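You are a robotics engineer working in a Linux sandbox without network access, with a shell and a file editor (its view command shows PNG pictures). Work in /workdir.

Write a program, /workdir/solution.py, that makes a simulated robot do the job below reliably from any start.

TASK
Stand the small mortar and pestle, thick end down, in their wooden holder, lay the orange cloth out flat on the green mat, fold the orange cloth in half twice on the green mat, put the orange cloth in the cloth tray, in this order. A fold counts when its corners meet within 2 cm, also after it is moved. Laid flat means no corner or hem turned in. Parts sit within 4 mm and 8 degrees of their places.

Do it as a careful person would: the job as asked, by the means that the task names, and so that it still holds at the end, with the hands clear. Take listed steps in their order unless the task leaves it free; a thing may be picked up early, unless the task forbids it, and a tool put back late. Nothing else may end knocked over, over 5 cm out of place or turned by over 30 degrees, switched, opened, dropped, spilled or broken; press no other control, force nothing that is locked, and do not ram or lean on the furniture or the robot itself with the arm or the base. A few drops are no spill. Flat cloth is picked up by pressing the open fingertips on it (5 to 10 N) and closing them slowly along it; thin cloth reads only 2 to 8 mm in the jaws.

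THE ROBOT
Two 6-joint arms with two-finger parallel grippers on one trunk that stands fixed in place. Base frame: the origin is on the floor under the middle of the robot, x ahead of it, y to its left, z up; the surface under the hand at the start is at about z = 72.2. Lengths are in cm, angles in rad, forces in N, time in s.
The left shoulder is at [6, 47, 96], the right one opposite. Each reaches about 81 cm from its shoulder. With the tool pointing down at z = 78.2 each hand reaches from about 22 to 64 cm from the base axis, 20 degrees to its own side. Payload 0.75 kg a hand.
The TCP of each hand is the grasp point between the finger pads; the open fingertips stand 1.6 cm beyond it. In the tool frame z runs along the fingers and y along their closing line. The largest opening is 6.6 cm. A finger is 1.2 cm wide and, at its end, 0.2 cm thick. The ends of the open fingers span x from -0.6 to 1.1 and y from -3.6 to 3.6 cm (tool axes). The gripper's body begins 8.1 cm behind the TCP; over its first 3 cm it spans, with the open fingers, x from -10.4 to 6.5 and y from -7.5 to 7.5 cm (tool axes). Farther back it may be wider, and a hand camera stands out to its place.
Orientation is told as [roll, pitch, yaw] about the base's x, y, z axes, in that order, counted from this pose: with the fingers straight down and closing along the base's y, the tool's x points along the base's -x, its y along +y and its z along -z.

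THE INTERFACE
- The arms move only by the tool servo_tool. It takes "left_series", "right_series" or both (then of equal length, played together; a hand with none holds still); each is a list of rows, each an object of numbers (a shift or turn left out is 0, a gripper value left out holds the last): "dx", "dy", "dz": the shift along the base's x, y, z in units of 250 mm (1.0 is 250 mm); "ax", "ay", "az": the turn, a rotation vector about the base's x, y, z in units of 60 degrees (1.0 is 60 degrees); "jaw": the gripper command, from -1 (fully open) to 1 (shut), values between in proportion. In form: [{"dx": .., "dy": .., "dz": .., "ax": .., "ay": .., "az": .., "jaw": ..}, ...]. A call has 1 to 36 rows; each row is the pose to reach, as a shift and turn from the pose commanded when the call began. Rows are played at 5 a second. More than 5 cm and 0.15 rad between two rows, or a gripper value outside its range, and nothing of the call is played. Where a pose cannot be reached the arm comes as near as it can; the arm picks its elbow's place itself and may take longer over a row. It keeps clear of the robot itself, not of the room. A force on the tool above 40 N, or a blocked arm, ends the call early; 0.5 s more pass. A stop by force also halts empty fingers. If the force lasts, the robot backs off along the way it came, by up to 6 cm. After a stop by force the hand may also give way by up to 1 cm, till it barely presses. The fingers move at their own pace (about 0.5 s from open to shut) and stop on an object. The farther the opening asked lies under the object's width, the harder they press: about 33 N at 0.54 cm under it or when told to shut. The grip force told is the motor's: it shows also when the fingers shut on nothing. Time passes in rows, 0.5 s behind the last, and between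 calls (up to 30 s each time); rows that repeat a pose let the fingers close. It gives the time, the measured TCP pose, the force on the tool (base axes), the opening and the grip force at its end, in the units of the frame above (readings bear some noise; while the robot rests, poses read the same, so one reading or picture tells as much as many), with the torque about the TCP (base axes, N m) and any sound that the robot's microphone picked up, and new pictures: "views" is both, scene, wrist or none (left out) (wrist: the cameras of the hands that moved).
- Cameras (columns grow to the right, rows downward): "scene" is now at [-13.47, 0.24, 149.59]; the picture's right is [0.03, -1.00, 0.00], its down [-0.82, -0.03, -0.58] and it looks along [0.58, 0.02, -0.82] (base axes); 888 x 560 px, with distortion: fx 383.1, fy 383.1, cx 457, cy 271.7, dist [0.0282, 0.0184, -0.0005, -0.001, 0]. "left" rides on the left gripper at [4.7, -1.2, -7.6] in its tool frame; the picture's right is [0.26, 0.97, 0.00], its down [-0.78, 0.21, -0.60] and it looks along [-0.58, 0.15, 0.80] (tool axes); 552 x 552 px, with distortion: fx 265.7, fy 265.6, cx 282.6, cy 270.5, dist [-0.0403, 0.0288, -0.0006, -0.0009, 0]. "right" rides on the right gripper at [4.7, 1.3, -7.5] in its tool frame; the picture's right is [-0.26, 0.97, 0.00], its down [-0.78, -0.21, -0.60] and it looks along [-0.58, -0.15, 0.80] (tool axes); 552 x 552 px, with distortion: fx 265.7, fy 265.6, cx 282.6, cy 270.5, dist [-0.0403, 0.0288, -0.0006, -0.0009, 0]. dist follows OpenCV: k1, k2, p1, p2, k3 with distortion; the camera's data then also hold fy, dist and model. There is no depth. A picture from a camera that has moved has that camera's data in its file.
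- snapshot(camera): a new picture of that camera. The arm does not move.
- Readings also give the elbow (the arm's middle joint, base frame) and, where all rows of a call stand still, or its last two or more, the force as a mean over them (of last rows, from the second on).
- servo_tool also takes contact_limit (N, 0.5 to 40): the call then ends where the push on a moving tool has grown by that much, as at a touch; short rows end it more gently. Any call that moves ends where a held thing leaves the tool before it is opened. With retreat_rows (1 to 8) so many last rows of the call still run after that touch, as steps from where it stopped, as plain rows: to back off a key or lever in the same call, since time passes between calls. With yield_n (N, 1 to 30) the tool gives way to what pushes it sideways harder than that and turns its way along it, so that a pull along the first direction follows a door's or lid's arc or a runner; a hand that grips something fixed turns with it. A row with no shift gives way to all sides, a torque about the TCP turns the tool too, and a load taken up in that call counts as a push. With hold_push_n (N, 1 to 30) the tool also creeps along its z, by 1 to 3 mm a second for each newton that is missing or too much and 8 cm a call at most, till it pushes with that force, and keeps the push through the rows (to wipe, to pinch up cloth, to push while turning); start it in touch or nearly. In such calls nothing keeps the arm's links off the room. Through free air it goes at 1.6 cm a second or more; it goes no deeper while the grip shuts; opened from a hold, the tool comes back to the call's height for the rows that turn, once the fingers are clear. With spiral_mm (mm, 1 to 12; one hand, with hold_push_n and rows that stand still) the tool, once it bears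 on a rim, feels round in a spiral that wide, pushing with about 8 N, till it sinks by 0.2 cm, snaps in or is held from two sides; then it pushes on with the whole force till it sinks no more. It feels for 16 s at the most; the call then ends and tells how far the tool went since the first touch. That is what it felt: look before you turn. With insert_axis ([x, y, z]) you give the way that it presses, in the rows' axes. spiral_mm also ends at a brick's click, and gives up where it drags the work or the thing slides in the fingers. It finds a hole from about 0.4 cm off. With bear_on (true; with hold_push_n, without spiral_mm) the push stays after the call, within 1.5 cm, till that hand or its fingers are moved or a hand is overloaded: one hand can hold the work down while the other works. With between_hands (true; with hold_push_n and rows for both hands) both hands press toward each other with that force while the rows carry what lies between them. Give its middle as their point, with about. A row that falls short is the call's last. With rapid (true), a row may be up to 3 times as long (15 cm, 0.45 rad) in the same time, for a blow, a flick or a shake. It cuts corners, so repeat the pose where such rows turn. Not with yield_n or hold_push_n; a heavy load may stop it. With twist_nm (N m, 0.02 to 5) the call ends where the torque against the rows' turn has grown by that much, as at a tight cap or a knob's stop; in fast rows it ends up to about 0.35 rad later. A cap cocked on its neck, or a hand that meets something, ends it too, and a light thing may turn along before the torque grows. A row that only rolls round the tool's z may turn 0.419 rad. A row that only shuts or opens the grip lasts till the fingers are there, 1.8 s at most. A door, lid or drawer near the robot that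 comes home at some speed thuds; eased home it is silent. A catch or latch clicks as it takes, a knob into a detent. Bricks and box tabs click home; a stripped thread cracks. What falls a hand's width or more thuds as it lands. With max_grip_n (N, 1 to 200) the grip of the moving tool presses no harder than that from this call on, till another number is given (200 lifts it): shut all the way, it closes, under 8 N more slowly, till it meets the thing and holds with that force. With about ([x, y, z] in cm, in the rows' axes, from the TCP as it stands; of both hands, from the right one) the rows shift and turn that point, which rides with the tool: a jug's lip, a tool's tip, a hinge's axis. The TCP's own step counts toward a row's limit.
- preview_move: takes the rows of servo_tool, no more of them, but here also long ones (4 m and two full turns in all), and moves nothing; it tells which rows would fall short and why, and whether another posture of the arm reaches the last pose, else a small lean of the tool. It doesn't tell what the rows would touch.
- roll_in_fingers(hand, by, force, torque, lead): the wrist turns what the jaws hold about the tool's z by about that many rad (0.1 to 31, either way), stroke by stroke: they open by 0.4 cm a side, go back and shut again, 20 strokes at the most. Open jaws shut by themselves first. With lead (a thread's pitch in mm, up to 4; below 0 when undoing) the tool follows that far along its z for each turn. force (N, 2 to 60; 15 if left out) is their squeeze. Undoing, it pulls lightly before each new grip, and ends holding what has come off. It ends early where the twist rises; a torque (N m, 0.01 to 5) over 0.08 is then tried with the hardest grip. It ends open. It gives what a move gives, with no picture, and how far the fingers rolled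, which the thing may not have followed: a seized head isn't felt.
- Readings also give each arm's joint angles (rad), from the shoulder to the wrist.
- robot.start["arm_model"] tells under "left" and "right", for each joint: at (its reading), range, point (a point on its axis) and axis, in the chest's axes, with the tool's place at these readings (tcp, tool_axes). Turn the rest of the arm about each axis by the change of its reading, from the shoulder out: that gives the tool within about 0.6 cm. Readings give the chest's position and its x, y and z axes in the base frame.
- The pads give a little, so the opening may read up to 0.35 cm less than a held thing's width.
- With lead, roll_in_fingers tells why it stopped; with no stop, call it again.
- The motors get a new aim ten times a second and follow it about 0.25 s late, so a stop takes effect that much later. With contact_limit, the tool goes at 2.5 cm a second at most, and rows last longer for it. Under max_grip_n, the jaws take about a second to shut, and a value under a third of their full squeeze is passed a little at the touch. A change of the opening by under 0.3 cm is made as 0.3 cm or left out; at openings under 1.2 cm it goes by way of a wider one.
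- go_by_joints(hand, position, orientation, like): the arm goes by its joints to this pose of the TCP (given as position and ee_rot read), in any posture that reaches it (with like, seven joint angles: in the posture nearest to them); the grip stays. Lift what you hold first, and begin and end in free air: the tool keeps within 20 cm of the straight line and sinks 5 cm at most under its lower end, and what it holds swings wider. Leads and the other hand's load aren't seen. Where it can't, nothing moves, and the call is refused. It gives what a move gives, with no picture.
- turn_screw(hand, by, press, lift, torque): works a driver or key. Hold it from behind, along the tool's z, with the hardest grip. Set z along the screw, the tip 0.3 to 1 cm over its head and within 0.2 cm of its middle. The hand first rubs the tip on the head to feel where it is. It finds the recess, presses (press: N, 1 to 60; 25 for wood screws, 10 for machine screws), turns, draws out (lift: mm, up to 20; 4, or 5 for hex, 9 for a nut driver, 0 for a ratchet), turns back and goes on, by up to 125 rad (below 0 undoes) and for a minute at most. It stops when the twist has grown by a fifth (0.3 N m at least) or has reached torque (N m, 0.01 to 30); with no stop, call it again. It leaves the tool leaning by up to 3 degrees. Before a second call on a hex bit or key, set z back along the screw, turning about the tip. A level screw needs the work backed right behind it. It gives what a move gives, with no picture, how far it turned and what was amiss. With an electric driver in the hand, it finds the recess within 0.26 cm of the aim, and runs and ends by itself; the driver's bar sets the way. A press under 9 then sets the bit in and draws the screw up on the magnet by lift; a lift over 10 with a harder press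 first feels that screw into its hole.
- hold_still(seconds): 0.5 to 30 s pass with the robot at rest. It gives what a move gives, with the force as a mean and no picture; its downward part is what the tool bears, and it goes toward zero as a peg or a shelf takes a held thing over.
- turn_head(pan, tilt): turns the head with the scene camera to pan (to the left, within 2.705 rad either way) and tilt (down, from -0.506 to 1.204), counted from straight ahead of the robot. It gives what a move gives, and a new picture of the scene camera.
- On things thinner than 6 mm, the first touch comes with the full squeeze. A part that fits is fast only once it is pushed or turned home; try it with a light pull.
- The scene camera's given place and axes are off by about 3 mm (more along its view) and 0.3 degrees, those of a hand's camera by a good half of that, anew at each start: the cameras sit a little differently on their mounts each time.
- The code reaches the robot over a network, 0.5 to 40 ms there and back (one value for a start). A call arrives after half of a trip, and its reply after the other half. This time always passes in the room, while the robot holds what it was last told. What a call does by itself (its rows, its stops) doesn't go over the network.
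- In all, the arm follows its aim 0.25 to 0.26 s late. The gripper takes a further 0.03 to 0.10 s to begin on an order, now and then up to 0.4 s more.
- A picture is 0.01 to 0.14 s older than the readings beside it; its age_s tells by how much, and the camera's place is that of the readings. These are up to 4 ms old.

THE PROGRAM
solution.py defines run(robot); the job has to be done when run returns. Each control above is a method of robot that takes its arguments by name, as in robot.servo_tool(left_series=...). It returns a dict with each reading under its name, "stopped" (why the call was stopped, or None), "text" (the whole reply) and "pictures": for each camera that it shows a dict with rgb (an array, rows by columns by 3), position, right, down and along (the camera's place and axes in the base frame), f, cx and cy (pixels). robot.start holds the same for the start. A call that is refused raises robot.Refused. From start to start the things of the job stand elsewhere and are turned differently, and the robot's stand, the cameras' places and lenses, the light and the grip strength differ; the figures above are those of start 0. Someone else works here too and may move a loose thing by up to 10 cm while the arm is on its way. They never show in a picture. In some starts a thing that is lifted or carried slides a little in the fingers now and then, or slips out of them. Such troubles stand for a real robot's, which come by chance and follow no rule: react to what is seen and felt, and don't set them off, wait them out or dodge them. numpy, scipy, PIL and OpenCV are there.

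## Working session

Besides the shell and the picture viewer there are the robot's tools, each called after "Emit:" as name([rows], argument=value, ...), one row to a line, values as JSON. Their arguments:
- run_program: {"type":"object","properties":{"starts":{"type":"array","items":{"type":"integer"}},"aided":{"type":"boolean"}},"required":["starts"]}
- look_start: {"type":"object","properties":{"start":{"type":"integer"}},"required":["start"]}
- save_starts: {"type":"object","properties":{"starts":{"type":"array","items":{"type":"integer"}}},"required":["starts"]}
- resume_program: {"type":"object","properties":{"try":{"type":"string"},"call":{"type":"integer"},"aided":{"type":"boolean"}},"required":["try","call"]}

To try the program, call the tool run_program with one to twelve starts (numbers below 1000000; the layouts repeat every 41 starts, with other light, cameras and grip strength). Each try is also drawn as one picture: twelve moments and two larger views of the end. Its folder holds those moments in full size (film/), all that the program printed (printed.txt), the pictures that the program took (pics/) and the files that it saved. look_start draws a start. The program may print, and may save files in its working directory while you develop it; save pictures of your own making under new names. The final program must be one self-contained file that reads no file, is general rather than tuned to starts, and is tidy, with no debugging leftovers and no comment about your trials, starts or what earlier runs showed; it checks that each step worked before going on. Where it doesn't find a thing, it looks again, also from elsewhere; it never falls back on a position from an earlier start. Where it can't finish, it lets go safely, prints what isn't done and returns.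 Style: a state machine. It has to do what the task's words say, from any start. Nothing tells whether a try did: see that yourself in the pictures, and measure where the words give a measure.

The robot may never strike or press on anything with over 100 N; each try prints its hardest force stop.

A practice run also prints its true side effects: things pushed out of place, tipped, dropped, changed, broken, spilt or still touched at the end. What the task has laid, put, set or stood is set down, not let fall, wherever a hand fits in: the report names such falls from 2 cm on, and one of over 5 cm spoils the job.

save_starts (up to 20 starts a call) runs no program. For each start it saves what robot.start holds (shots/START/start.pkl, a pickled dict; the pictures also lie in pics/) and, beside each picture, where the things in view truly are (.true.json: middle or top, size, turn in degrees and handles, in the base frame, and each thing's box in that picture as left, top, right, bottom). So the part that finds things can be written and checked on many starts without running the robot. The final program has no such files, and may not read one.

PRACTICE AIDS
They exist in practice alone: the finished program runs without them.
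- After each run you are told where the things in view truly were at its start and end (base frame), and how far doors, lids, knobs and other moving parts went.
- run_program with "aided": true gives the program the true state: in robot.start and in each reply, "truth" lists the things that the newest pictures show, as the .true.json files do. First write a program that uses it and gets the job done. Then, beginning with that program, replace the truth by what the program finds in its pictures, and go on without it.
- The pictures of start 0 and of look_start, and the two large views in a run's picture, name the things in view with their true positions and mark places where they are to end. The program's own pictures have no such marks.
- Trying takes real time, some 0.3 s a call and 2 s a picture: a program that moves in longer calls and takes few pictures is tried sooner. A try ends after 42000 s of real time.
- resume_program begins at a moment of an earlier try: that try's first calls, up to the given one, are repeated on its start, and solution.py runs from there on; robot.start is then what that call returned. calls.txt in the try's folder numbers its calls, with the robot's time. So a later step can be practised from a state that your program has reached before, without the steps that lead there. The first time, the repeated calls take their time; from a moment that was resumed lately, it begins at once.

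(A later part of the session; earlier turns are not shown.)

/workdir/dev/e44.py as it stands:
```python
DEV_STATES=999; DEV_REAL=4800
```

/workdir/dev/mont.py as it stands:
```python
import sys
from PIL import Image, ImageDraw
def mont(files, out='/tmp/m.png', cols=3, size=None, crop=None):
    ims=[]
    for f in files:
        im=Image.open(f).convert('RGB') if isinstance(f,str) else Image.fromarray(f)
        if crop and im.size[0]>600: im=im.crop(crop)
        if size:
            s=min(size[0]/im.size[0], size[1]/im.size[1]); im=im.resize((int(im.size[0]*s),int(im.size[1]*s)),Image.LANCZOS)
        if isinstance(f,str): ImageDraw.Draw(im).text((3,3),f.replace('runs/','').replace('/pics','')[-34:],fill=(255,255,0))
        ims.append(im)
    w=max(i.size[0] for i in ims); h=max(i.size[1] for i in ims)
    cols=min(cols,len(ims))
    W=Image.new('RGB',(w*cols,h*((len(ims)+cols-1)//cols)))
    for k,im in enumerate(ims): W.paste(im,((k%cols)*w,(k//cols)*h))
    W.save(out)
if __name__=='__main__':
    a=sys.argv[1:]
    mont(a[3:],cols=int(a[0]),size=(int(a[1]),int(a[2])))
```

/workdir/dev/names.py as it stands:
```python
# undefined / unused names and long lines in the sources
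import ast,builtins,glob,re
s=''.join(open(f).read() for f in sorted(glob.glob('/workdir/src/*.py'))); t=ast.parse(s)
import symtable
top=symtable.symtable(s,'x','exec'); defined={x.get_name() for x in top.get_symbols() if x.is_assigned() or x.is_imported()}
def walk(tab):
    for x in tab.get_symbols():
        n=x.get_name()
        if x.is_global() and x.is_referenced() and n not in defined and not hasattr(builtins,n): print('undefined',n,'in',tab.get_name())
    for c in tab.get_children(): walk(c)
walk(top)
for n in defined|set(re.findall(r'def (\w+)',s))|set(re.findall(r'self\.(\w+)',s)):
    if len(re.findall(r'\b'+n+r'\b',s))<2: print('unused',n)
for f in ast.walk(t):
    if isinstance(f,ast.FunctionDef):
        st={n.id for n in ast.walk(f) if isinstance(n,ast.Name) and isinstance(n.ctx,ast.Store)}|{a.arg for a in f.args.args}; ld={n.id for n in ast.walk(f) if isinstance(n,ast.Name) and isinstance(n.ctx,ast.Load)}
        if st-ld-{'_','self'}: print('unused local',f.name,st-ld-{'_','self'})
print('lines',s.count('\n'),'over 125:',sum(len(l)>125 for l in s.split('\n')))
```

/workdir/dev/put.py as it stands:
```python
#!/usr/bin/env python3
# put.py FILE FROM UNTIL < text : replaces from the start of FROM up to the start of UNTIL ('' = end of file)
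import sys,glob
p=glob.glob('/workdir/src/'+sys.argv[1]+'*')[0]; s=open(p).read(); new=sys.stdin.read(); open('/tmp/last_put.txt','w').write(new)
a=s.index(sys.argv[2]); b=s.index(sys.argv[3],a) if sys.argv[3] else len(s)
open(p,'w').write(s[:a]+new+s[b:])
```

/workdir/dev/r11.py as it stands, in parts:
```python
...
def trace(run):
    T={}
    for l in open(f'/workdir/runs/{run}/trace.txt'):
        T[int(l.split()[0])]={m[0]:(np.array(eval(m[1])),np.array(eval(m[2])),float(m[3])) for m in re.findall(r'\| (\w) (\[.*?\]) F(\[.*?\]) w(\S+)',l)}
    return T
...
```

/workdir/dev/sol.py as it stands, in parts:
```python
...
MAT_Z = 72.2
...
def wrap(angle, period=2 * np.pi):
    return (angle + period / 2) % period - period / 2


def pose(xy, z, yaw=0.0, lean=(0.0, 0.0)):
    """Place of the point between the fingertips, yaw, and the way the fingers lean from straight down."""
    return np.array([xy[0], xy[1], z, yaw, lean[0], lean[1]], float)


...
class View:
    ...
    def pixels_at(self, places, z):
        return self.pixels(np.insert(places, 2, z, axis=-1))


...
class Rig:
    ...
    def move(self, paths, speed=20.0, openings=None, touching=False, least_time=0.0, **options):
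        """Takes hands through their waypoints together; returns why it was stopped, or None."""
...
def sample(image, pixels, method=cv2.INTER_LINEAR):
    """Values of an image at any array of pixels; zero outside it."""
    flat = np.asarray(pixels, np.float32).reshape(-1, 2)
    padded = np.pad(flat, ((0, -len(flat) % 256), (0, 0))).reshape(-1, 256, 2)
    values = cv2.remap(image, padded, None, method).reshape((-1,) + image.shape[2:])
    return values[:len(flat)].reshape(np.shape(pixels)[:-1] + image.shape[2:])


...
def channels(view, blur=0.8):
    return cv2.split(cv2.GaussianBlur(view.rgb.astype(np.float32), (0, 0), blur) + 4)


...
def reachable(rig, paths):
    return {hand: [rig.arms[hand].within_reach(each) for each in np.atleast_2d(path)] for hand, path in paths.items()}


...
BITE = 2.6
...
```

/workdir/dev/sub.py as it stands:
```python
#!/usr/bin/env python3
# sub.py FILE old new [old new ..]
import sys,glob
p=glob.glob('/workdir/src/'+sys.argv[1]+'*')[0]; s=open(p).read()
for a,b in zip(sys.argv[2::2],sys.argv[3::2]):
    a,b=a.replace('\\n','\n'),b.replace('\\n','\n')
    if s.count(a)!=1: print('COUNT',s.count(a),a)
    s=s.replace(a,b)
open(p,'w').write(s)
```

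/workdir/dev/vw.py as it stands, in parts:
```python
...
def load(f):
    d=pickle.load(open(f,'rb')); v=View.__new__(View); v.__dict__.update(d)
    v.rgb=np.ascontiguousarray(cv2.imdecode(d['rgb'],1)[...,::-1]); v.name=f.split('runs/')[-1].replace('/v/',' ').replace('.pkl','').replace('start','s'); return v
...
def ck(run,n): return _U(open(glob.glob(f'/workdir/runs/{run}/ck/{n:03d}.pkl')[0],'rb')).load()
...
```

View /tmp/m.png

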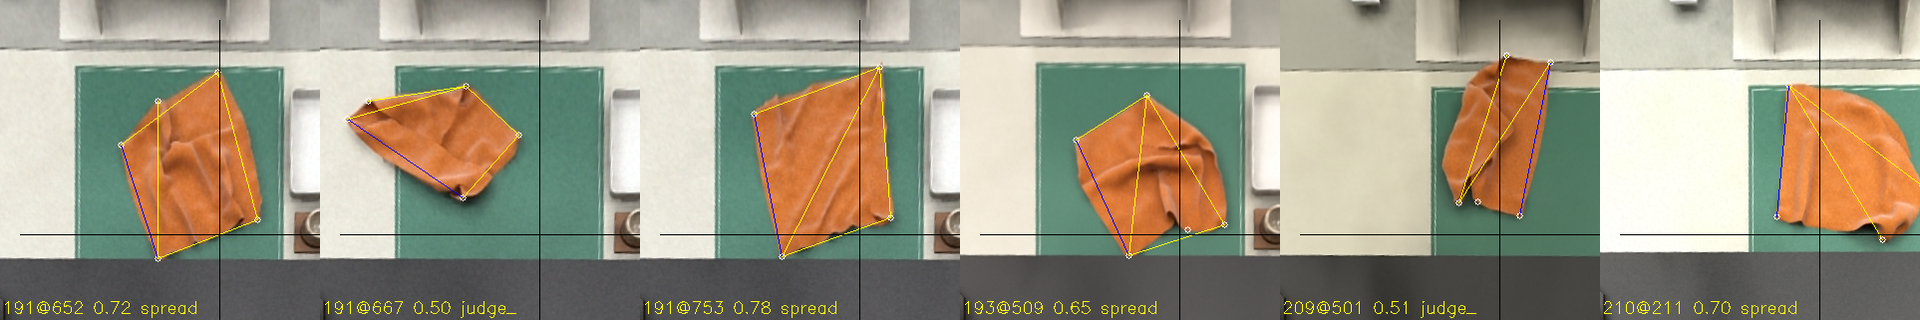

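```bash
cd /workdir/dev; cat > r14.py <<'E'
from vw import *
import re
from collections import defaultdict
R=defaultdict(list)
for d in sorted(glob.glob('/workdir/runs/'+sys.argv[1])):
    last=None; pend=None; st=''
    for l in open(d+'/log.txt'):
        if m:=re.search(r'checkpoint (\w+)',l): st=m[1]
        if m:=re.search(r'  slide .*\] (-?[\d.]+) -> ',l): pend=float(m[1])
        if m:=re.search(r'LOOK (\d+) .* (\(\[\[.*\))',l):
            c=np.array(eval(m[2])[0])[:,:2]
            if pend is not None and abs(pend)>0.6:
                a,b=last-last.mean(0),c-c.mean(0); ang=np.arctan2((a[:,0]*b[:,1]-a[:,1]*b[:,0]).sum(),(a*b).sum())
                R[st,'flat' if int(m[1])>835 else 'part',np.sign(pend)].append((abs(pend),wrap(pend-ang)*np.sign(pend)))
            last,pend=c,None
for k in sorted(R): r=np.array(R[k]); print(k,len(r),'angle',r[:,0].mean().round(2),'short',np.percentile(r[:,1],[10,50,90]))
E
python3 r14.py '1[01][0239]*'; for f in ../runs/{098,101,102,103,109}*/log.txt; do grep -B400 "passed its limit" $f | grep -E "checkpoint|passed its" | grep -B1 "passed its" | cut -c1-100 | sed "s|^|${f:8:13} |"; done
python3 - <<'E'
import glob,re,numpy as np
Z=[]
for f in glob.glob('/workdir/runs/1[01][09]*/trace.txt'):
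    T=[re.findall(r'\| (\w) (\[.*?\]) F(\[.*?\]) w(\S+)',l) for l in open(f)]
    for a,b in zip(T,T[1:]):
        if len(a)==len(b)==2 and all(1.45<float(x[3])<1.75 and eval(x[1])[2]<77 and eval(x[1])[0]>47 for x in a+b):
            Z+=[(eval(p[1])[2],eval(q[1])[2],eval(q[2])[2],eval(q[1])[0]) for p,q in zip(a,b)]
Z=np.array(Z); print(len(Z)); print(np.percentile(Z,[0,1,10,50,90,99,100],axis=0).round(1).T)
E
```

```text
('fold_again', 'part', np.float64(1.0)) 72 angle 1.58 short [0.01 0.03 0.09]
('spread', 'flat', np.float64(-1.0)) 37 angle 1.62 short [0.08 0.12 0.18]
('spread', 'flat', np.float64(1.0)) 30 angle 1.64 short [0.06 0.09 0.16]
('spread', 'part', np.float64(-1.0)) 49 angle 1.57 short [0.06 0.14 0.23]
('spread', 'part', np.float64(1.0)) 38 angle 1.59 short [0.06 0.14 0.23]
098_start221/ [129 t=143 r=198] checkpoint seat_piece
098_start221/ [137 t=150 r=206] STOPPED stopped in row 1 (right hand): the force on the tool passed its limit at 4
098_start221/ --
098_start221/ [333 t=473 r=1287] checkpoint spread
098_start221/ [337 t=485 r=1319] STOPPED stopped in row 23 (left hand): the force on the tool passed its limit at 
101_start247/ [356 t=534 r=818] checkpoint recover
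101_start247/ [358 t=538 r=826] STOPPED stopped in row 7 (right hand): the force on the tool passed its limit at 4
101_start247/ [358 t=538 r=826] TROUBLE Trouble stopped in row 7 (right hand): the force on the tool passed its li
103_start105/ [1685 t=3480 r=9190] checkpoint fold_again
103_start105/ [1710 t=3525 r=9362] STOPPED stopped in row 5 (left hand): the force on the tool passed its limit at
103_start105/ [1710 t=3525 r=9362] TROUBLE Trouble stopped in row 5 (left hand): the force on the tool passed its 
338
[[74.1 74.2 74.4 74.7 75.  75.3 75.4]
 [73.9 74.  74.3 74.7 75.  75.3 75.6]
 [-3.6  1.1  3.1  4.1  5.1  8.9 11.6]
 [50.5 50.9 53.1 58.8 60.5 61.3 62. ]]
```

```bash
cd /workdir; python3 dev/sub.py 80 '        if not all(plan_stroke(rig, bench, end + 0.6 * way, way, 1) for end, way, _ in self.tucks):\n            self.line_up(NEAR_HEM_X - 2.2, self.lane(), (1.5, 1.0))' '        if not all(plan_stroke(rig, bench, end + 0.6 * way, way, 1) for end, way, _ in self.tucks):\n            self.line_up(SMOOTHING_X, self.lane(), (1.2, 0.8))' '        self.rounds += 1\n        if self.open_share > NEARLY_OPEN:\n' '        self.rounds += 1\n        if self.open_share > NEARLY_OPEN and self.outline[:, 0].min() < SMOOTHING_X - 1.2:\n            self.line_up(SMOOTHING_X, self.lane(), (0.8, 1.2))\n        if self.open_share > NEARLY_OPEN:\n' 'CREASE_X = 26.0\n' 'SMOOTHING_X = 25.4\nCREASE_X = 26.0\n' '        sides.sort(key=lambda side: side[0] + 0.01 * side[1][:, 0].mean() + self.dice.uniform(0, 0.1))' '        nearness = 0.15 if self.slid else 0.01\n        sides.sort(key=lambda side: side[0] + nearness * side[1][:, 0].mean() + self.dice.uniform(0, 0.1))' 'if self.slid < (self.open_share > 0.62) + (self.open_share > NEARLY_OPEN):' 'if self.slid < 2 and self.open_share > 0.62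 - 0.1 * self.slid:' 'slide(rig, bench, self.outline, middle, goal, angle)\n                self.see_cloth()\n                self.laid_along' 'slide(rig, bench, self.outline, middle, goal, 1.08 * angle)\n                self.see_cloth()\n                self.laid_along' 'self.laid_along, self.spread_from, self.smoothed = way, [], []' 'self.laid_along, self.spread_from, self.smoothed, self.slid = way, [], [], 0'
python3 dev/put.py 60 '    rig.move(reachable(rig, {hand: shifted(start, (BITE + 1.4) * way' 'def slip_out(' <<'E'
    stroke = pose((BITE + 1.4) * way, 0.25, 0.0, 0.1 * way)
    rig.move(reachable(rig, {hand: start + stroke for hand, start in starts.items()}), speed=6)


E
dev/b dev/e44.py; cd dev; cat > r15.py <<'E'
from vw import *
X=[]
for d in sorted(glob.glob('/workdir/runs/1[01][0239]*')):
    fs=sorted(glob.glob(d+'/v/*_scene.pkl'))
    if len(fs)<8: continue
    v=load(fs[3]); b=ck(d.split('/')[-1],int(sorted(glob.glob(d+'/ck/*'))[3][-7:-4]))[0].bench
    xs=np.arange(19,29,0.1); r,g,_=(sample(c,v.pixels_at(np.c_[xs,0*xs+b.mat[1]],MAT_Z+0.2)) for c in channels(v)); X.append(xs[np.argmax(g/r>1.2)])
print(np.sort(X))
E
python3 r15.py
```

```text
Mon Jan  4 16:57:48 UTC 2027
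[21.4 21.9 22.  22.  22.  22.1 22.3 22.3 22.3 22.4 22.4 22.4 22.6 22.6 22.6 22.7 22.7 22.7 22.7 22.8 22.8 22.8 22.9 22.9 22.9 22.9 22.9 22.9 23.  23.  23.1 23.1 23.1 23.1 23.1 23.2 23.2 23.2 23.2
 23.2 23.2 23.3 23.3 23.5 23.5 23.6 23.7 23.8]
```

```bash
cd /workdir && python3 dev/names.py; awk 'length>120{print FILENAME": "FNR}' src/*.py; wc -l src/*.py; cat dev/b; cat dev/e44.py
```

```text
lines 2400 over 125: 0
   416 src/10_core.py
   217 src/20_mat.py
   104 src/30_bench.py
   240 src/40_pieces.py
   153 src/45_stand.py
   216 src/50_cloth.py
   404 src/60_handle.py
   650 src/80_job.py
  2400 total
#!/bin/bash
cd /workdir; dev/build.sh dev/xcloth.py dev/xjob.py dev/xpiece.py dev/e34.py dev/e37.py "$@"
DEV_STATES=999; DEV_REAL=4800
```

```bash
cd /workdir && cat src/80_job.py
```

```text
# ---------------------------------------------------------------- the job

CALIBRATION_STATIONS = (((28, 2, 100, 0.1, 0.0), (30, 30, 99, -0.7, 0.0)),
                        ((40, 6, 98, -1.7, 0.0), (44, 32, 88, -1.9, 0.0)),
                        ((30, 0, 88, -0.2, 0.3), (28, 30, 87, -0.6, 0.25)))
SEARCH_STATIONS = np.array([(x, y) for y in (37, 12, -12, -37) for x in (-13, -1, 10)], float)
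HEAP_TOP = 80.0
NEARLY_OPEN = 0.86
LAYING_REACH = 67.5
SMOOTHING_X = 25.4
CREASE_X = 26.0
FOLD_INSET = 1.6
MOST_SLANT = 1.05
OVERSHOOT = {"left": 0.3, "right": -0.2}
CURL = 0.5
STRIP_GAPS = {2: 1.8, 1: 1.55}
PACKET_GAP = 1.5
ALLOWED_GAP = 2.0
MOST_TROUBLES = 30
MOST_STATES = 750


class Job:
    """The state machine: each state is a method that returns the next state, or None at the end."""

    def __init__(self, robot):
        self.rig = Rig(robot)
        self.bench = None
        self.dice = np.random.default_rng(1)
        self.troubles = []
        self.first_boxes, self.places, self.taken_from = {}, {}, None
        self.outline, self.shade, self.open_share = None, None, 0.0
        self.laid_along, self.pinches = np.zeros(2), None
        self.spread_from, self.smoothed, self.slid, self.rounds = [], [], 0, 0
        self.covered_corners, self.folded, self.refolds = {}, False, 0
        self.nudges, self.in_tray = 0, False

    @property
    def unseated(self):
        return [piece for piece in PIECES if not self.bench or piece not in self.bench.seated]

    @property
    def tucks(self):
        return tucks_of(self.outline, self.shade, 0.21 + 0.02 * max(0, self.rounds - 9))

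    @property
    def turned_in(self):
        return sum(depth for _, _, depth in self.tucks)

    # ------------------------------------------------------------ getting ready

    def set_up(self):
        """Finds the mat and calibrates both arms on it."""
        rig = self.rig
        rig.scene_shift = np.zeros(3)
        withdraw(rig)
        for pan, tilt in ((0.05, 0.85), (0.15, 0.95), (-0.05, 0.75)):
            rig.robot.turn_head(pan=pan, tilt=tilt)
            mat = find_mat(rig.look("scene"))
            if mat is not None:
                break
        else:
            raise Trouble("the mat is not in sight")
        calibration = Calibration(rig, mat)
        for hands in (HANDS, HANDS[::-1]):
            for stations in CALIBRATION_STATIONS:
                goals = {}
                for hand, (x, y, z, yaw, lean) in zip(hands, stations):
                    xy = x, mat[1] / 2 + y * SIDE[hand]
                    goals[hand] = pose(xy, z, yaw * SIDE[hand], lean * rig.arms[hand].outward(xy))
                travel(rig, goals)
                rig.wait(0.5)
                for hand in HANDS:
                    calibration.add(hand, rig.look(hand))
        if calibration.fit() > 1.0:
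            raise Trouble("the hands' pictures of the mat do not agree")
        self.bench = Bench(calibration.mat)
        return self.survey

    def seek(self, name, finder, asides):
        """Looks for a thing with the head, and failing that with the hands; returns the find and its picture."""
        rig = self.rig
        withdraw(rig)
        for station in [None, *product(asides, (-10, 0, 8))]:
            camera = "scene" if station is None else "left" if station[0] > 0 else "right"
            if station:
                withdraw(rig, [OTHER[camera]])
                travel(rig, {camera: pose(self.bench.mat[:2] + station[::-1], 96, -0.26 * SIDE[camera])})
            view = rig.look(camera)
            found = finder(view, self.bench)
            if found is not None:
                return found, view
        raise Trouble(f"the {name} is not in sight")

    def find_fixture(self, name, finder):
        self.bench.boxes[name] = self.seek(name, finder, [-30])[0]
        self.first_boxes.setdefault(name, self.bench.boxes[name])

    def see_cloth(self, z=MAT_Z + 0.2):
        self.outline, view = self.seek("cloth", partial(cloth_outline, z=z), [36, 5, -30])
        self.shade = shading(view, self.outline)
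        self.open_share = area_of(self.outline) / CLOTH_SIDE ** 2
        return self.outline

    def survey(self):
        """Notes where the holder, the tray and the cloth are."""
        if PESTLE in self.unseated:
            self.find_fixture("holder", find_holder)
        self.find_fixture("tray", find_tray)
        middle, size, angle = cv2.minAreaRect(self.see_cloth().astype(np.float32))
        self.bench.boxes["cloth"] = (middle, np.radians(angle), np.divide(size, 2), HEAP_TOP)
        return self.find_piece

    # ------------------------------------------------------------ standing the mortar and the pestle

    def note(self, piece, foot, axis):
        self.places[piece] = foot, axis
        self.bench.boxes[piece.name] = piece.box(foot, axis)

    def locate(self, piece):
        """Looks for a piece where it was last, then all over the table, till it has been seen from close by."""
        last = [self.bench.boxes[piece.name][0]] if piece in self.places else []
        for least_score, xy in product((0.42, 0.3), last + list(self.bench.mat[:2] + SEARCH_STATIONS)):
            for _ in range(3):
                found = spot_pieces(views_round(self.rig, xy), self.bench, xy, least_score)
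                for each in found.keys() & self.unseated:
                    self.note(each, *found[each])
                if piece not in found:
                    break
                looked_at, xy = xy, self.bench.boxes[piece.name][0]
                if norm(xy - looked_at) < 3.5:
                    return found[piece]
        raise Trouble(f"the {piece.name} is not in sight")

    def find_piece(self):
        """Finds the next piece, and the other one so that the fingers can keep clear of it."""
        if not self.unseated:
            return self.check_tray if self.in_tray else self.judge_cloth
        for other in self.unseated[1:]:
            if other not in self.places:
                self.locate(other)
        foot, axis = self.locate(self.unseated[0])
        handy = axis[2] > 0.99 and foot[1] < RELAY[1] + 5 and not self.bench.covers("holder", foot, 1)
        return self.seat_piece if handy else self.relay_piece

    def take_piece(self, hand, foot, axis):
        """Picks the next piece up and brings it above a place; returns the pose for putting it there, or None."""
        rig, bench, piece = self.rig, self.bench, self.unseated[0]
        withdraw(rig, [OTHER[hand]])
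        ends = plan_transfer(rig, bench, hand, piece, self.places[piece], (foot, axis))
        if ends is None:
            return None
        pick, put = ends
        put[:3] += tool_axes(put) @ pick_up(rig, bench, hand, piece, self.places[piece], pick)
        self.taken_from = hand, pick, self.places[piece]
        try:
            convey(rig, bench, hand, piece, put, put[2] - bench.floor(foot))
        finally:
            self.note(piece, foot + (rig.arms[hand].measured() - put)[:3] * (1, 1, 0), axis)
        return put

    def relay_piece(self):
        """Stands the piece on the mat between the hands; a fallen pestle may have to be turned there first."""
        piece = self.unseated[0]
        other = PESTLE if piece is MORTAR else MORTAR
        relay = max((RELAY + (ahead, 0, 0) for ahead in (0, 7, -3)),
                    key=lambda spot: min(7, self.bench.gap(other.name, spot)))
        hands = sorted(HANDS, key=lambda hand: -SIDE[hand] * self.places[piece][0][1])
        turned_places = [(relay + piece.radius * UP - 2 * axis, axis) for axis in (LYING[-2], LYING[2])]
        for (foot, axis), hand in product([(relay, UP)] + turned_places * (piece is PESTLE), hands):
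            put = self.take_piece(hand, foot, axis)
            if put is not None:
                set_down(self.rig, hand, put, 0.0)
                let_go(self.rig, hand, piece.opening)
                return self.find_piece
        if piece is PESTLE:
            raise Trouble("no hand can take the pestle where it is")
        drag_mortar(self.rig, self.bench, hands[0], self.places[piece][0])
        return self.find_piece

    def see_seat(self, piece, reach):
        """Where the right hand's camera sees a seat, or None if it isn't near where it should be."""
        score, seen = find_circle(self.rig.look("right"), self.bench.seat(piece), reach, self.bench.circle_at(piece))
        return seen if score > 0.4 + 0.15 * reach else None

    def seat_piece(self):
        rig, bench, piece = self.rig, self.bench, self.unseated[0]
        travel(rig, {"right": lookout("right", bench.seat(piece))})
        seen = self.see_seat(piece, 2.0)
        if seen is None:
            return self.survey
        bench.seat_seen(piece, seen)
        put = self.take_piece("right", bench.seat(piece), UP)
        if put is None:
            return self.relay_piece
        rim = piece.seat_circle[1]
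        in_place = self.see_seat(PESTLE if piece is MORTAR else MORTAR, 0.6) is not None
        if not in_place or set_down(rig, "right", put, rim) > max(rim - 0.5, 1.7):
            return self.put_back
        let_go(rig, "right", piece.opening)
        return self.check_seat

    def put_back(self):
        """Sets the held piece down where it was taken from."""
        (hand, pick, source), piece = self.taken_from, self.unseated[0]
        convey(self.rig, self.bench, hand, piece, pick, pick[2] - self.bench.floor(source[0]))
        self.note(piece, *source)
        set_down(self.rig, hand, pick, 0.0)
        let_go(self.rig, hand, piece.opening)
        return self.find_piece

    def is_seated(self, piece):
        seen = seated_at(views_round(self.rig, self.bench.seat(piece)), self.bench, piece)
        if seen is not None:
            self.bench.seat_seen(piece, seen)
        return seen is not None

    def check_seat(self):
        piece = self.unseated[0]
        if self.is_seated(piece):
            self.bench.seated.add(piece)
        return self.find_piece

    # ------------------------------------------------------------ laying the cloth flat

    def lane(self):
        """The y on which the cloth is laid and folded: on the mat, and near the robot's middle."""
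        return np.clip(0.0, self.bench.mat[1] - 2, self.bench.mat[1] + 2)

    def view_corner(self, corners, i, aside=0.0):
        """A picture of one of the cloth's corners from above it."""
        hand = "left" if i > 1 and not self.in_tray else "right"
        inward = unit(unit(corners[[i - 1, i - 3]] - corners[i]).sum(0))
        above = pose(corners[i] + 2.1 * inward + aside, MAT_Z + 7, np.clip(bearing(inward), -2.2, 2.2))
        withdraw(self.rig, [OTHER[hand]])
        travel(self.rig, {hand: above}, openings={hand: FULL_OPENING})
        self.rig.wait(0.5)
        return self.rig.look(hand)

    def lies_flat(self):
        """Whether nothing is turned in; a corner that is still in doubt after smoothing is judged from close by."""
        corners, tucks = rectangle_of(self.outline), self.tucks
        doubtful = [i for place, _, depth in tucks for i in range(4) if depth < 2.2 and np.allclose(place, corners[i])]
        if len(doubtful) < len(tucks) or (doubtful and not self.smoothed):
            return False
        return not any(corner_turned_in(self.view_corner(corners, i), self.bench, corners, i) for i in doubtful)

    def judge_cloth(self):
        """Chooses the next step toward a flat cloth; one that brings no gain gives way to a more thorough one."""
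        self.see_cloth()
        self.rounds += 1
        if self.open_share > NEARLY_OPEN and self.outline[:, 0].min() < SMOOTHING_X - 1.2:
            self.line_up(SMOOTHING_X, self.lane(), (0.8, 1.2))
        if self.open_share > NEARLY_OPEN:
            flat = self.lies_flat()
            withdraw(self.rig)
            if flat:
                return self.centre_on_mat
            if not self.smoothed or (len(self.smoothed) < 3 and self.turned_in < 0.85 * self.smoothed[-1]):
                return self.smooth
        spreads = len(self.spread_from)
        stuck = spreads > 2 and self.open_share < min(0.5 + 0.03 * spreads, self.spread_from[-2] + 0.05)
        return self.spread if self.laid_along.any() and not stuck else self.draw_out

    def draw_out(self):
        """Takes the cloth by the tip that is most likely one of its corners."""
        rig, bench, outline = self.rig, self.bench, self.outline
        angles, middle = inner_angles(outline), outline.mean(0)
        choices = []
        for i, way, hand in product(tips_of(outline), (1, -1), HANDS):
            along = unit(outline[(i + 16 * way) % len(outline)] - outline[i])
            pinch = Pinch(hand, outline[i], along, -way * left_of(along), 1, inset_at(angles[i]))
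            if abs(pinch.closing(0.0)[3] + 0.6 * SIDE[hand]) < 2.4 and pinch.fits(rig, bench):
                trailing = norm(outline[i] - middle - 20 * self.laid_along)
                choices.append((4 * abs(angles[i] - 1.4) - trailing + 6 * abs(pinch.lean) + 25 * (hand == "right")
                                + self.dice.uniform(0, 2), pinch))
        if choices:
            take_hems(rig, bench, [min(choices, key=lambda choice: choice[0])[1]])
        else:
            take_pleat(rig, bench, outline)
        return self.lay_from_tip

    def lay_from_tip(self):
        """Hangs the cloth from one hand and draws it out to the left across the mat, so that a corner trails."""
        rig = self.rig
        hand = next(hand for hand in HANDS if holds(rig, hand))
        now = rig.arms[hand].goal
        start = np.array([36.0, max(self.bench.mat[1] - 17, -13.0)])
        yaw, run = (-0.3, 45) if hand == "left" else (0.0, 11 - start[1])
        way = left_of(heading(yaw))
        above = (now[:2] + start) / 2
        carry(rig, {hand: pose(0.6 * now[:2] + 0.4 * above, max(now[2], 95), yaw)})
        carry(rig, {hand: [pose(above, 114, yaw), pose(start, 114, yaw)]}, speed=18)
        carry(rig, {hand: [pose(start + gone * way, MAT_Z + 1.2 + left, yaw) for gone, left in laying_curve(run, 38)]})
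        drop_hems(rig, [hand], way)
        self.laid_along, self.spread_from, self.smoothed, self.slid = way, [], [], 0
        return self.judge_cloth

    def sides_to_take(self):
        """Ends of the sides to hang the cloth from, the most promising first, and how far from them to take hold."""
        if self.open_share > NEARLY_OPEN:
            corners, tucks = rectangle_of(self.outline), self.tucks
            worst = max(tucks, key=lambda tuck: tuck[2])[0] if tucks else corners.mean(0)
            insets = np.clip(1.2 - 1.4 * depth_inside(self.outline, corners), 1.9, 5.5)
            shunning = 0.1 if self.rounds % 2 else -0.1
            sides = [(-shunning * min(norm(corners[ends] - worst).min(), 20), corners[ends], insets[ends])
                     for ends in ([i - 1, i] for i in range(4))]
        else:
            sides = []
            for doubt, ends, angles in likely_hems(self.outline, self.shade):
                leading = left_of(unit(ends[0] - ends[1])) @ self.laid_along
< truncated lines 312-358 >
...ray([max(21.0, bench.mat[0] - MAT_HALF[0] + 1), lane])
        carry(rig, through([(middle + share * (centre - middle), 80 + 26 * share ** 0.7, 0, share * angle)
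                            for share in (0.1, 0.4, 0.7, 1.0)]))
        draw_taut(rig, pinches)
        across = 47 + abs(lane) - norm(pinches[1].spot - middle)
        end_x = min(bench.mat[0] + MAT_HALF[0], NEAR_HEM_X + CLOTH_SIDE) - OVERHANG - 0.5
        end_x = min(end_x, 6 + np.sqrt(LAYING_REACH ** 2 - across ** 2) - BITE - 1.4)
        carry(rig, through(laying(end_x)))
        outline = cloth_outline(rig.look("scene"), bench)
        spare = 0.0 if outline is None else min(outline[:, 0].min() - NEAR_HEM_X - 1, 14.0)
        if spare > 3:
            carry(rig, through(laying(end_x)[::-2]), speed=18)
            carry(rig, through(laying(end_x - spare)))
        drop_hems(rig, HANDS, AHEAD)
        self.laid_along = AHEAD
        return self.judge_cloth

    def smooth(self):
        """Strokes the corners and hems that are turned in outward, with the cloth where the hands have room."""
        rig, bench = self.rig, self.bench
        self.smoothed.append(self.turned_in)
        if not all(plan_stroke(rig, bench, end + 0.6 * way, way, 1) for end, way, _ in self.tucks):
            self.line_up(SMOOTHING_X, self.lane(), (1.2, 0.8))
        for end, way, depth in self.tucks:
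            behind = max(2 * depth - 4.0, 0.0)
            for back in np.linspace(behind, 0.0, 1 + int(np.ceil((behind - 0.4) / 3.5))):
                iron(rig, bench, end + (0.6 - back) * way, way, 1)
        return self.judge_cloth

    def line_up(self, near, lane, leeway):
        """Slides the flat or once folded cloth till it runs ahead along a lane, from about this near on."""
        for more in (0.0, 0.0, 0.3, 0.7):
            corners = rectangle_of(self.outline)
            middle, lengths, angle = corners.mean(0), side_lengths(corners), -bearing(forward_of(corners))
            if lengths[0] < 0.7 * lengths[1]:
                angle += np.pi / 2
            beyond = corners[:, 0].min() - near
            if -leeway[0] - more < beyond < leeway[1] + more and abs(angle) < 0.12 and abs(middle[1] - lane) < 3:
                return corners
            goal = np.array([near - turned(corners - middle, angle)[:, 0].min(), lane])
            slide(self.rig, self.bench, self.outline, middle, goal + 0.4 * unit(goal - middle), angle)
            self.see_cloth()
        raise Trouble("the cloth does not slide into place")

    def centre_on_mat(self):
        """Makes sure that all of the flat cloth lies on the mat."""
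        corners = rectangle_of(self.outline)
        if self.bench.covers("mat", corners, -0.3).all():
            return self.fold_once
        middle, angle = corners.mean(0), -bearing(forward_of(corners))
        far = self.bench.mat[0] + MAT_HALF[0] - 1.3
        goal = np.array([far - turned(corners - middle, angle)[:, 0].max(), self.lane()])
        slide(self.rig, self.bench, self.outline, middle, goal, angle)
        self.see_cloth()
        return self.centre_on_mat

    # ------------------------------------------------------------ folding the cloth

    def fold(self, pinches, ahead):
        """Draws the cloth in by its lifted near hem, and takes that over to the far hem."""
        rig, layers = self.rig, pinches[0].layers
        middle = (pinches[0].spot + pinches[1].spot) / 2
        back = middle[0] - CREASE_X
        creases = np.array([pinch.spot - (back + (pinch.spot - middle) @ ahead) * ahead for pinch in pinches])

        def through(stations):
            paths = {pinch.hand: [] for pinch in pinches}
            for (pinch, crease), (gone, height, tilt) in product(zip(pinches, creases), stations):
                share = 1 - (pinch.overhang - OVERHANG) / np.hypot(gone, height)
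                z = MAT_Z + layers * LAYER + share * height
                xy = crease + share * gone * ahead
                paths[pinch.hand].append(pinch.posed(xy, z, min(tilt, MOST_SLANT - pinch.lean)))
            return paths

        carry(rig, through([(back, 10.0, 0.0), (-2.5 - layers, 18.0, -0.1), (0.0, 13.5, -0.15)]), speed=10)
        expected = [crease + pinch.tip - pinch.hem + CLOTH_SIDE / 2 * ahead for pinch, crease in zip(pinches, creases)]
        seen = [far_corner(rig.look(pinch.hand), self.bench, place, pinch.along, ahead)
                for pinch, place in zip(pinches, expected)]
        misses = np.array([tip - place for tip, place in zip(seen, expected) if tip is not None])
        if not len(misses):
            raise Trouble("the far corners are not in sight")
        creases += misses[:3 - layers].mean(0) @ left_of(ahead) * left_of(ahead) + np.outer(misses @ ahead, ahead)
        if layers == 1:
            for pinch, miss in zip(pinches, np.resize(misses @ ahead, 2)):
                pinch.overhang -= 0.64 * np.clip(miss - 0.4, -1.4, 1.8) + OVERSHOOT[pinch.hand]
        carry(rig, through([(4.0, 10.2, 0.15), (9.4, 5.3, 0.6), (13.1 + 0.7 * layers, 1.8, 0.8)]), speed=10)
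        rig.settle(HANDS, 0.25)
        slip_out(rig, ahead)
        self.covered_corners = {i: [tip + CURL * (pinch.along - ahead)]
                                for i, tip, pinch in zip((2, 1)[:3 - layers], seen, pinches) if tip is not None}

    def fold_once(self):
        corners = self.line_up(NEAR_HEM_X, self.lane(), (0.9, 4.0))
        pinches = side_pinches(self.rig, self.bench, corners[[3, 0]], 1, [FOLD_INSET] * 2)
        if pinches is None:
            raise Trouble("the near hem is out of reach")
        take_hems(self.rig, self.bench, pinches)
        gauge_holds(self.rig, self.bench, pinches, corners, (1.3, 1.3))
        self.fold(pinches, forward_of(corners))
        return self.check_strip

    def fold_again(self):
        corners = self.line_up(NEAR_END_X + np.clip(self.bench.mat[0] - 38, 0, 1), 0.0, (0.5, 1.3))
        self.fold(take_both_layers(self.rig, self.bench, corners), forward_of(corners))
        return self.check_packet

    def iron_corners(self, indices, length):
        """Smooths far corners of the folded cloth; returns all its corners, or None if it hasn't the size it should."""
        corners = rectangle_of(self.see_cloth())
        for i in indices:
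            way = turned(forward_of(corners), 0.6 if i == 2 else -0.6)
            iron(self.rig, self.bench, corners[i] - 0.4 * way, way, 2)
        corners = rectangle_of(self.see_cloth())
        return corners if np.abs(side_lengths(corners) - [CLOTH_SIDE / 2, length] * 2).max() < 3 else None

    def ends_at(self, corners, i, aside=0.0):
        return layer_ends(self.view_corner(corners, i, aside), self.bench, corners, i)

    def gap_at(self, corners, i, aside=0.0):
        return corner_gap(self.ends_at(corners, i, aside), self.covered_corners.get(i, []))

    def eased(self, gap):
        """A limit for the corners' gap; its margin for what the pictures miss shrinks with each fold that failed."""
        return min(gap + 0.02 * self.refolds, ALLOWED_GAP)

    def start_over(self, laid_along):
        withdraw(self.rig)
        self.laid_along, self.folded, self.in_tray, self.nudges = laid_along, False, False, 0
        self.spread_from, self.smoothed, self.slid, self.rounds = [], [], 0, 0

    def check_strip(self):
        """A first fold that leaves no margin for the second is opened again."""
        corners = self.iron_corners((1, 2), CLOTH_SIDE)
        if corners is not None and all(self.gap_at(corners, i) < self.eased(gap) for i, gap in STRIP_GAPS.items()):
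            withdraw(self.rig)
            return self.fold_again
        self.refolds += 1
        self.start_over(-AHEAD)
        return self.spread

    def check_packet(self):
        """Presses the four corners together, and measures them from the side on which their height widens the gap."""
        corners = self.iron_corners([2], CLOTH_SIDE / 2)
        if corners is not None:
            *lower, top = self.ends_at(corners, 2)
            press_tip(self.rig, self.bench, top, unit(corners[2] - corners[0]))
            aside = 4.5 * unit(max(lower - top, key=norm))
            self.folded = (self.gap_at(corners, 2, aside) < self.eased(PACKET_GAP)
                           and self.gap_at(corners, 1) < ALLOWED_GAP)
        if self.folded:
            return self.put_in_tray
        self.refolds += 1
        self.start_over(heading(-0.75 * np.pi))
        return self.draw_out

    # ------------------------------------------------------------ putting the cloth away

    def by_tray(self, ahead, aside):
        middle, yaw = self.bench.boxes["tray"][:2]
        return middle + turned(np.array([ahead, aside], float), yaw)

    def tray_displaced(self):
        self.find_fixture("tray", find_tray)
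        now, first = self.bench.boxes["tray"], self.first_boxes["tray"]
        return norm(now[0] - first[0]) + 10 * abs(now[1] - first[1]) > 3.5

    def return_tray(self):
        """Draws the tray back by its right wall, after the cloth has pushed it aside."""
        rig = self.rig
        start, end = (pose(middle - TRAY_HALF[1] * left_of(heading(yaw)), TRAY_RIM - 0.8, yaw)
                      for middle, yaw, _, _ in (self.bench.boxes["tray"], self.first_boxes["tray"]))
        touch_down(rig, {"right": start}, 3.5)
        rig.grip({"right": 0.0}, steps=6)
        travel(rig, {"right": end}, speed=6)
        let_go(rig, "right", 2.5)
        return self.check_tray if self.in_tray else self.put_in_tray

    def put_in_tray(self):
        """Turns the corner that all layers share toward the tray, and draws the packet over the rim by it."""
        if self.tray_displaced():
            return self.return_tray
        rig, bench = self.rig, self.bench
        corners = rectangle_of(self.see_cloth())
        entry, way = self.by_tray(-3.5, TRAY_HALF[1]), heading(bench.boxes["tray"][1] - 1.15)
        swing = wrap(bearing(way) - bearing(corners[0] - corners[2]))
        twirl(rig, bench, corners.mean(0), entry - 15.5 * way, swing + 0.1)
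        withdraw(rig)
        tip = tip_near(rig.look("scene"), bench, entry - 4.5 * way)
        if tip is None:
            raise Trouble("the folded cloth did not turn")
        pinch = Pinch("right", tip, left_of(way), way, 3, 0.0)
        pinch.bite = 3.0
        take_hems(rig, bench, [pinch])
        stations = [(entry - 3.5 * way, 2.7, 0.0), (entry + 4 * way, 3.2, 0.0), (self.by_tray(0.5, -2), 1.7, 0.1),
                    (self.by_tray(3.7, -5.0), 1.0, 0.35), (self.by_tray(7.0, -5.6), -0.9, 0.45)]
        path = [pinch.posed(xy, TRAY_RIM + height, 0.0, angle) for xy, height, angle in stations]
        carry(rig, {"right": path[:2]}, speed=8)
        tray = find_tray(rig.look("scene"), bench)
        if tray and (tray[0] - self.by_tray(0, 0)) @ way > 3.5:
            bench.boxes["tray"] = tray
            raise Trouble("the cloth pushes the tray along")
        carry(rig, {"right": path[2:]}, speed=8)
        rig.grip({"right": 2.0}, steps=2)
        travel(rig, {"right": raised(rig.arms["right"].goal, 5)}, speed=8)
        return self.check_tray

    def check_tray(self):
        """Makes sure that the cloth shows only through the tray's opening, and slides it off the rim if not."""
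        displaced, outline = self.tray_displaced(), self.see_cloth(TRAY_RIM)
        self.in_tray = self.bench.covers("tray", outline, 0.4).all()
        if self.in_tray:
            return self.return_tray if displaced else self.check_corners
        if self.nudges > 2 or not self.bench.covers("tray", outline.mean(0), -5):
            raise Trouble("the cloth did not come into the tray")
        self.nudges += 1
        twirl(self.rig, self.bench, self.see_cloth(TRAY_FLOOR + 1).mean(0), self.by_tray(0, 0), 0.0)
        return self.check_tray

    def check_corners(self):
        """Makes sure that the four corners have stayed together on their way into the tray."""
        if self.gap_at(rectangle_of(self.outline), 3) < ALLOWED_GAP + 0.1:
            return self.check_holder
        self.start_over(np.zeros(2))
        return self.judge_cloth

    def check_holder(self):
        """Makes sure that both pieces still stand in their seats."""
        for piece in PIECES:
            if not any(self.is_seated(piece) for _ in range(2)):
                self.bench.seated.remove(piece)
        return self.survey if self.unseated else self.clear_hands

    # ------------------------------------------------------------ trouble, and the end

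    def keep_one_hold(self):
        """Opens the fingers, save those of the first hand that holds something; returns that hand."""
        holding = next((hand for hand in HANDS if holds(self.rig, hand)), None)
        self.rig.grip({hand: FULL_OPENING for hand in HANDS if hand != holding}, steps=4)
        return holding

    def clear_hands(self):
        holding = self.keep_one_hold()
        if holding:
            unload(self.rig, holding)
        withdraw(self.rig)

    def recover(self):
        """Lays down what the hands hold, and goes on from what the cameras show."""
        holding, failed = self.keep_one_hold(), self.troubles[-1][0]
        if holding and failed in (self.relay_piece, self.seat_piece):
            return self.put_back
        if holding and failed in (self.lay_from_side, self.fold_once, self.fold_again):
            withdraw(self.rig, [OTHER[holding]])
            return self.lay_from_tip
        self.clear_hands()
        if self.unseated:
            return self.survey if self.bench else self.set_up
        if self.in_tray:
            return self.check_tray
        self.start_over(np.zeros(2))
        if [state for state, _ in self.troubles[-2:]] == [failed] * 2:
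            self.see_cloth()
            return self.draw_out
        return self.judge_cloth

    def step(self, state):
        try:
            return state()
        except (Trouble, self.rig.robot.Refused, *MISREADINGS) as trouble:
            self.troubles.append((state, str(trouble)))
            return self.recover

    def work(self):
        """Goes from state to state till the job is done; after too many states or troubles it only clears the hands."""
        state, count = self.set_up, 0
        while state and len(self.troubles) < MOST_TROUBLES + 3:
            count += 1
            state = self.step(state if count < MOST_STATES and len(self.troubles) < MOST_TROUBLES else self.clear_hands)

    def not_done(self):
        missing = [f"the {piece.name} does not stand in the holder" for piece in self.unseated]
        if not self.folded:
            missing.append("the cloth is not folded twice with its corners together")
        return missing + ["the cloth is not in the tray"] * (not self.in_tray)


def run(robot):
    job = Job(robot)
    job.work()
    if job.not_done():
        print("Not done:", "; ".join(job.not_done()))
        if job.troubles:
            print("Last trouble:", job.troubles[-1][1])
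```

```bash
cd /workdir && dev/b dev/e44.py && tail -5 solution.py && cp -r src dev/src_v110
```

```text
def _fg2(self,*w):
    r=_fg(self,*w); tc('ironed'); return r
Job.fold=_fold2; Job.iron_corners=_fg2
_watch('gauge_holds',lambda a:('OVER',[round(float(p.overhang),2) for p in a[2]])); _watch('gauge_layers'); _watch('edge_depths'); _watch('take_pleat')
DEV_STATES=999; DEV_REAL=4800
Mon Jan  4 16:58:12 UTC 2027
```

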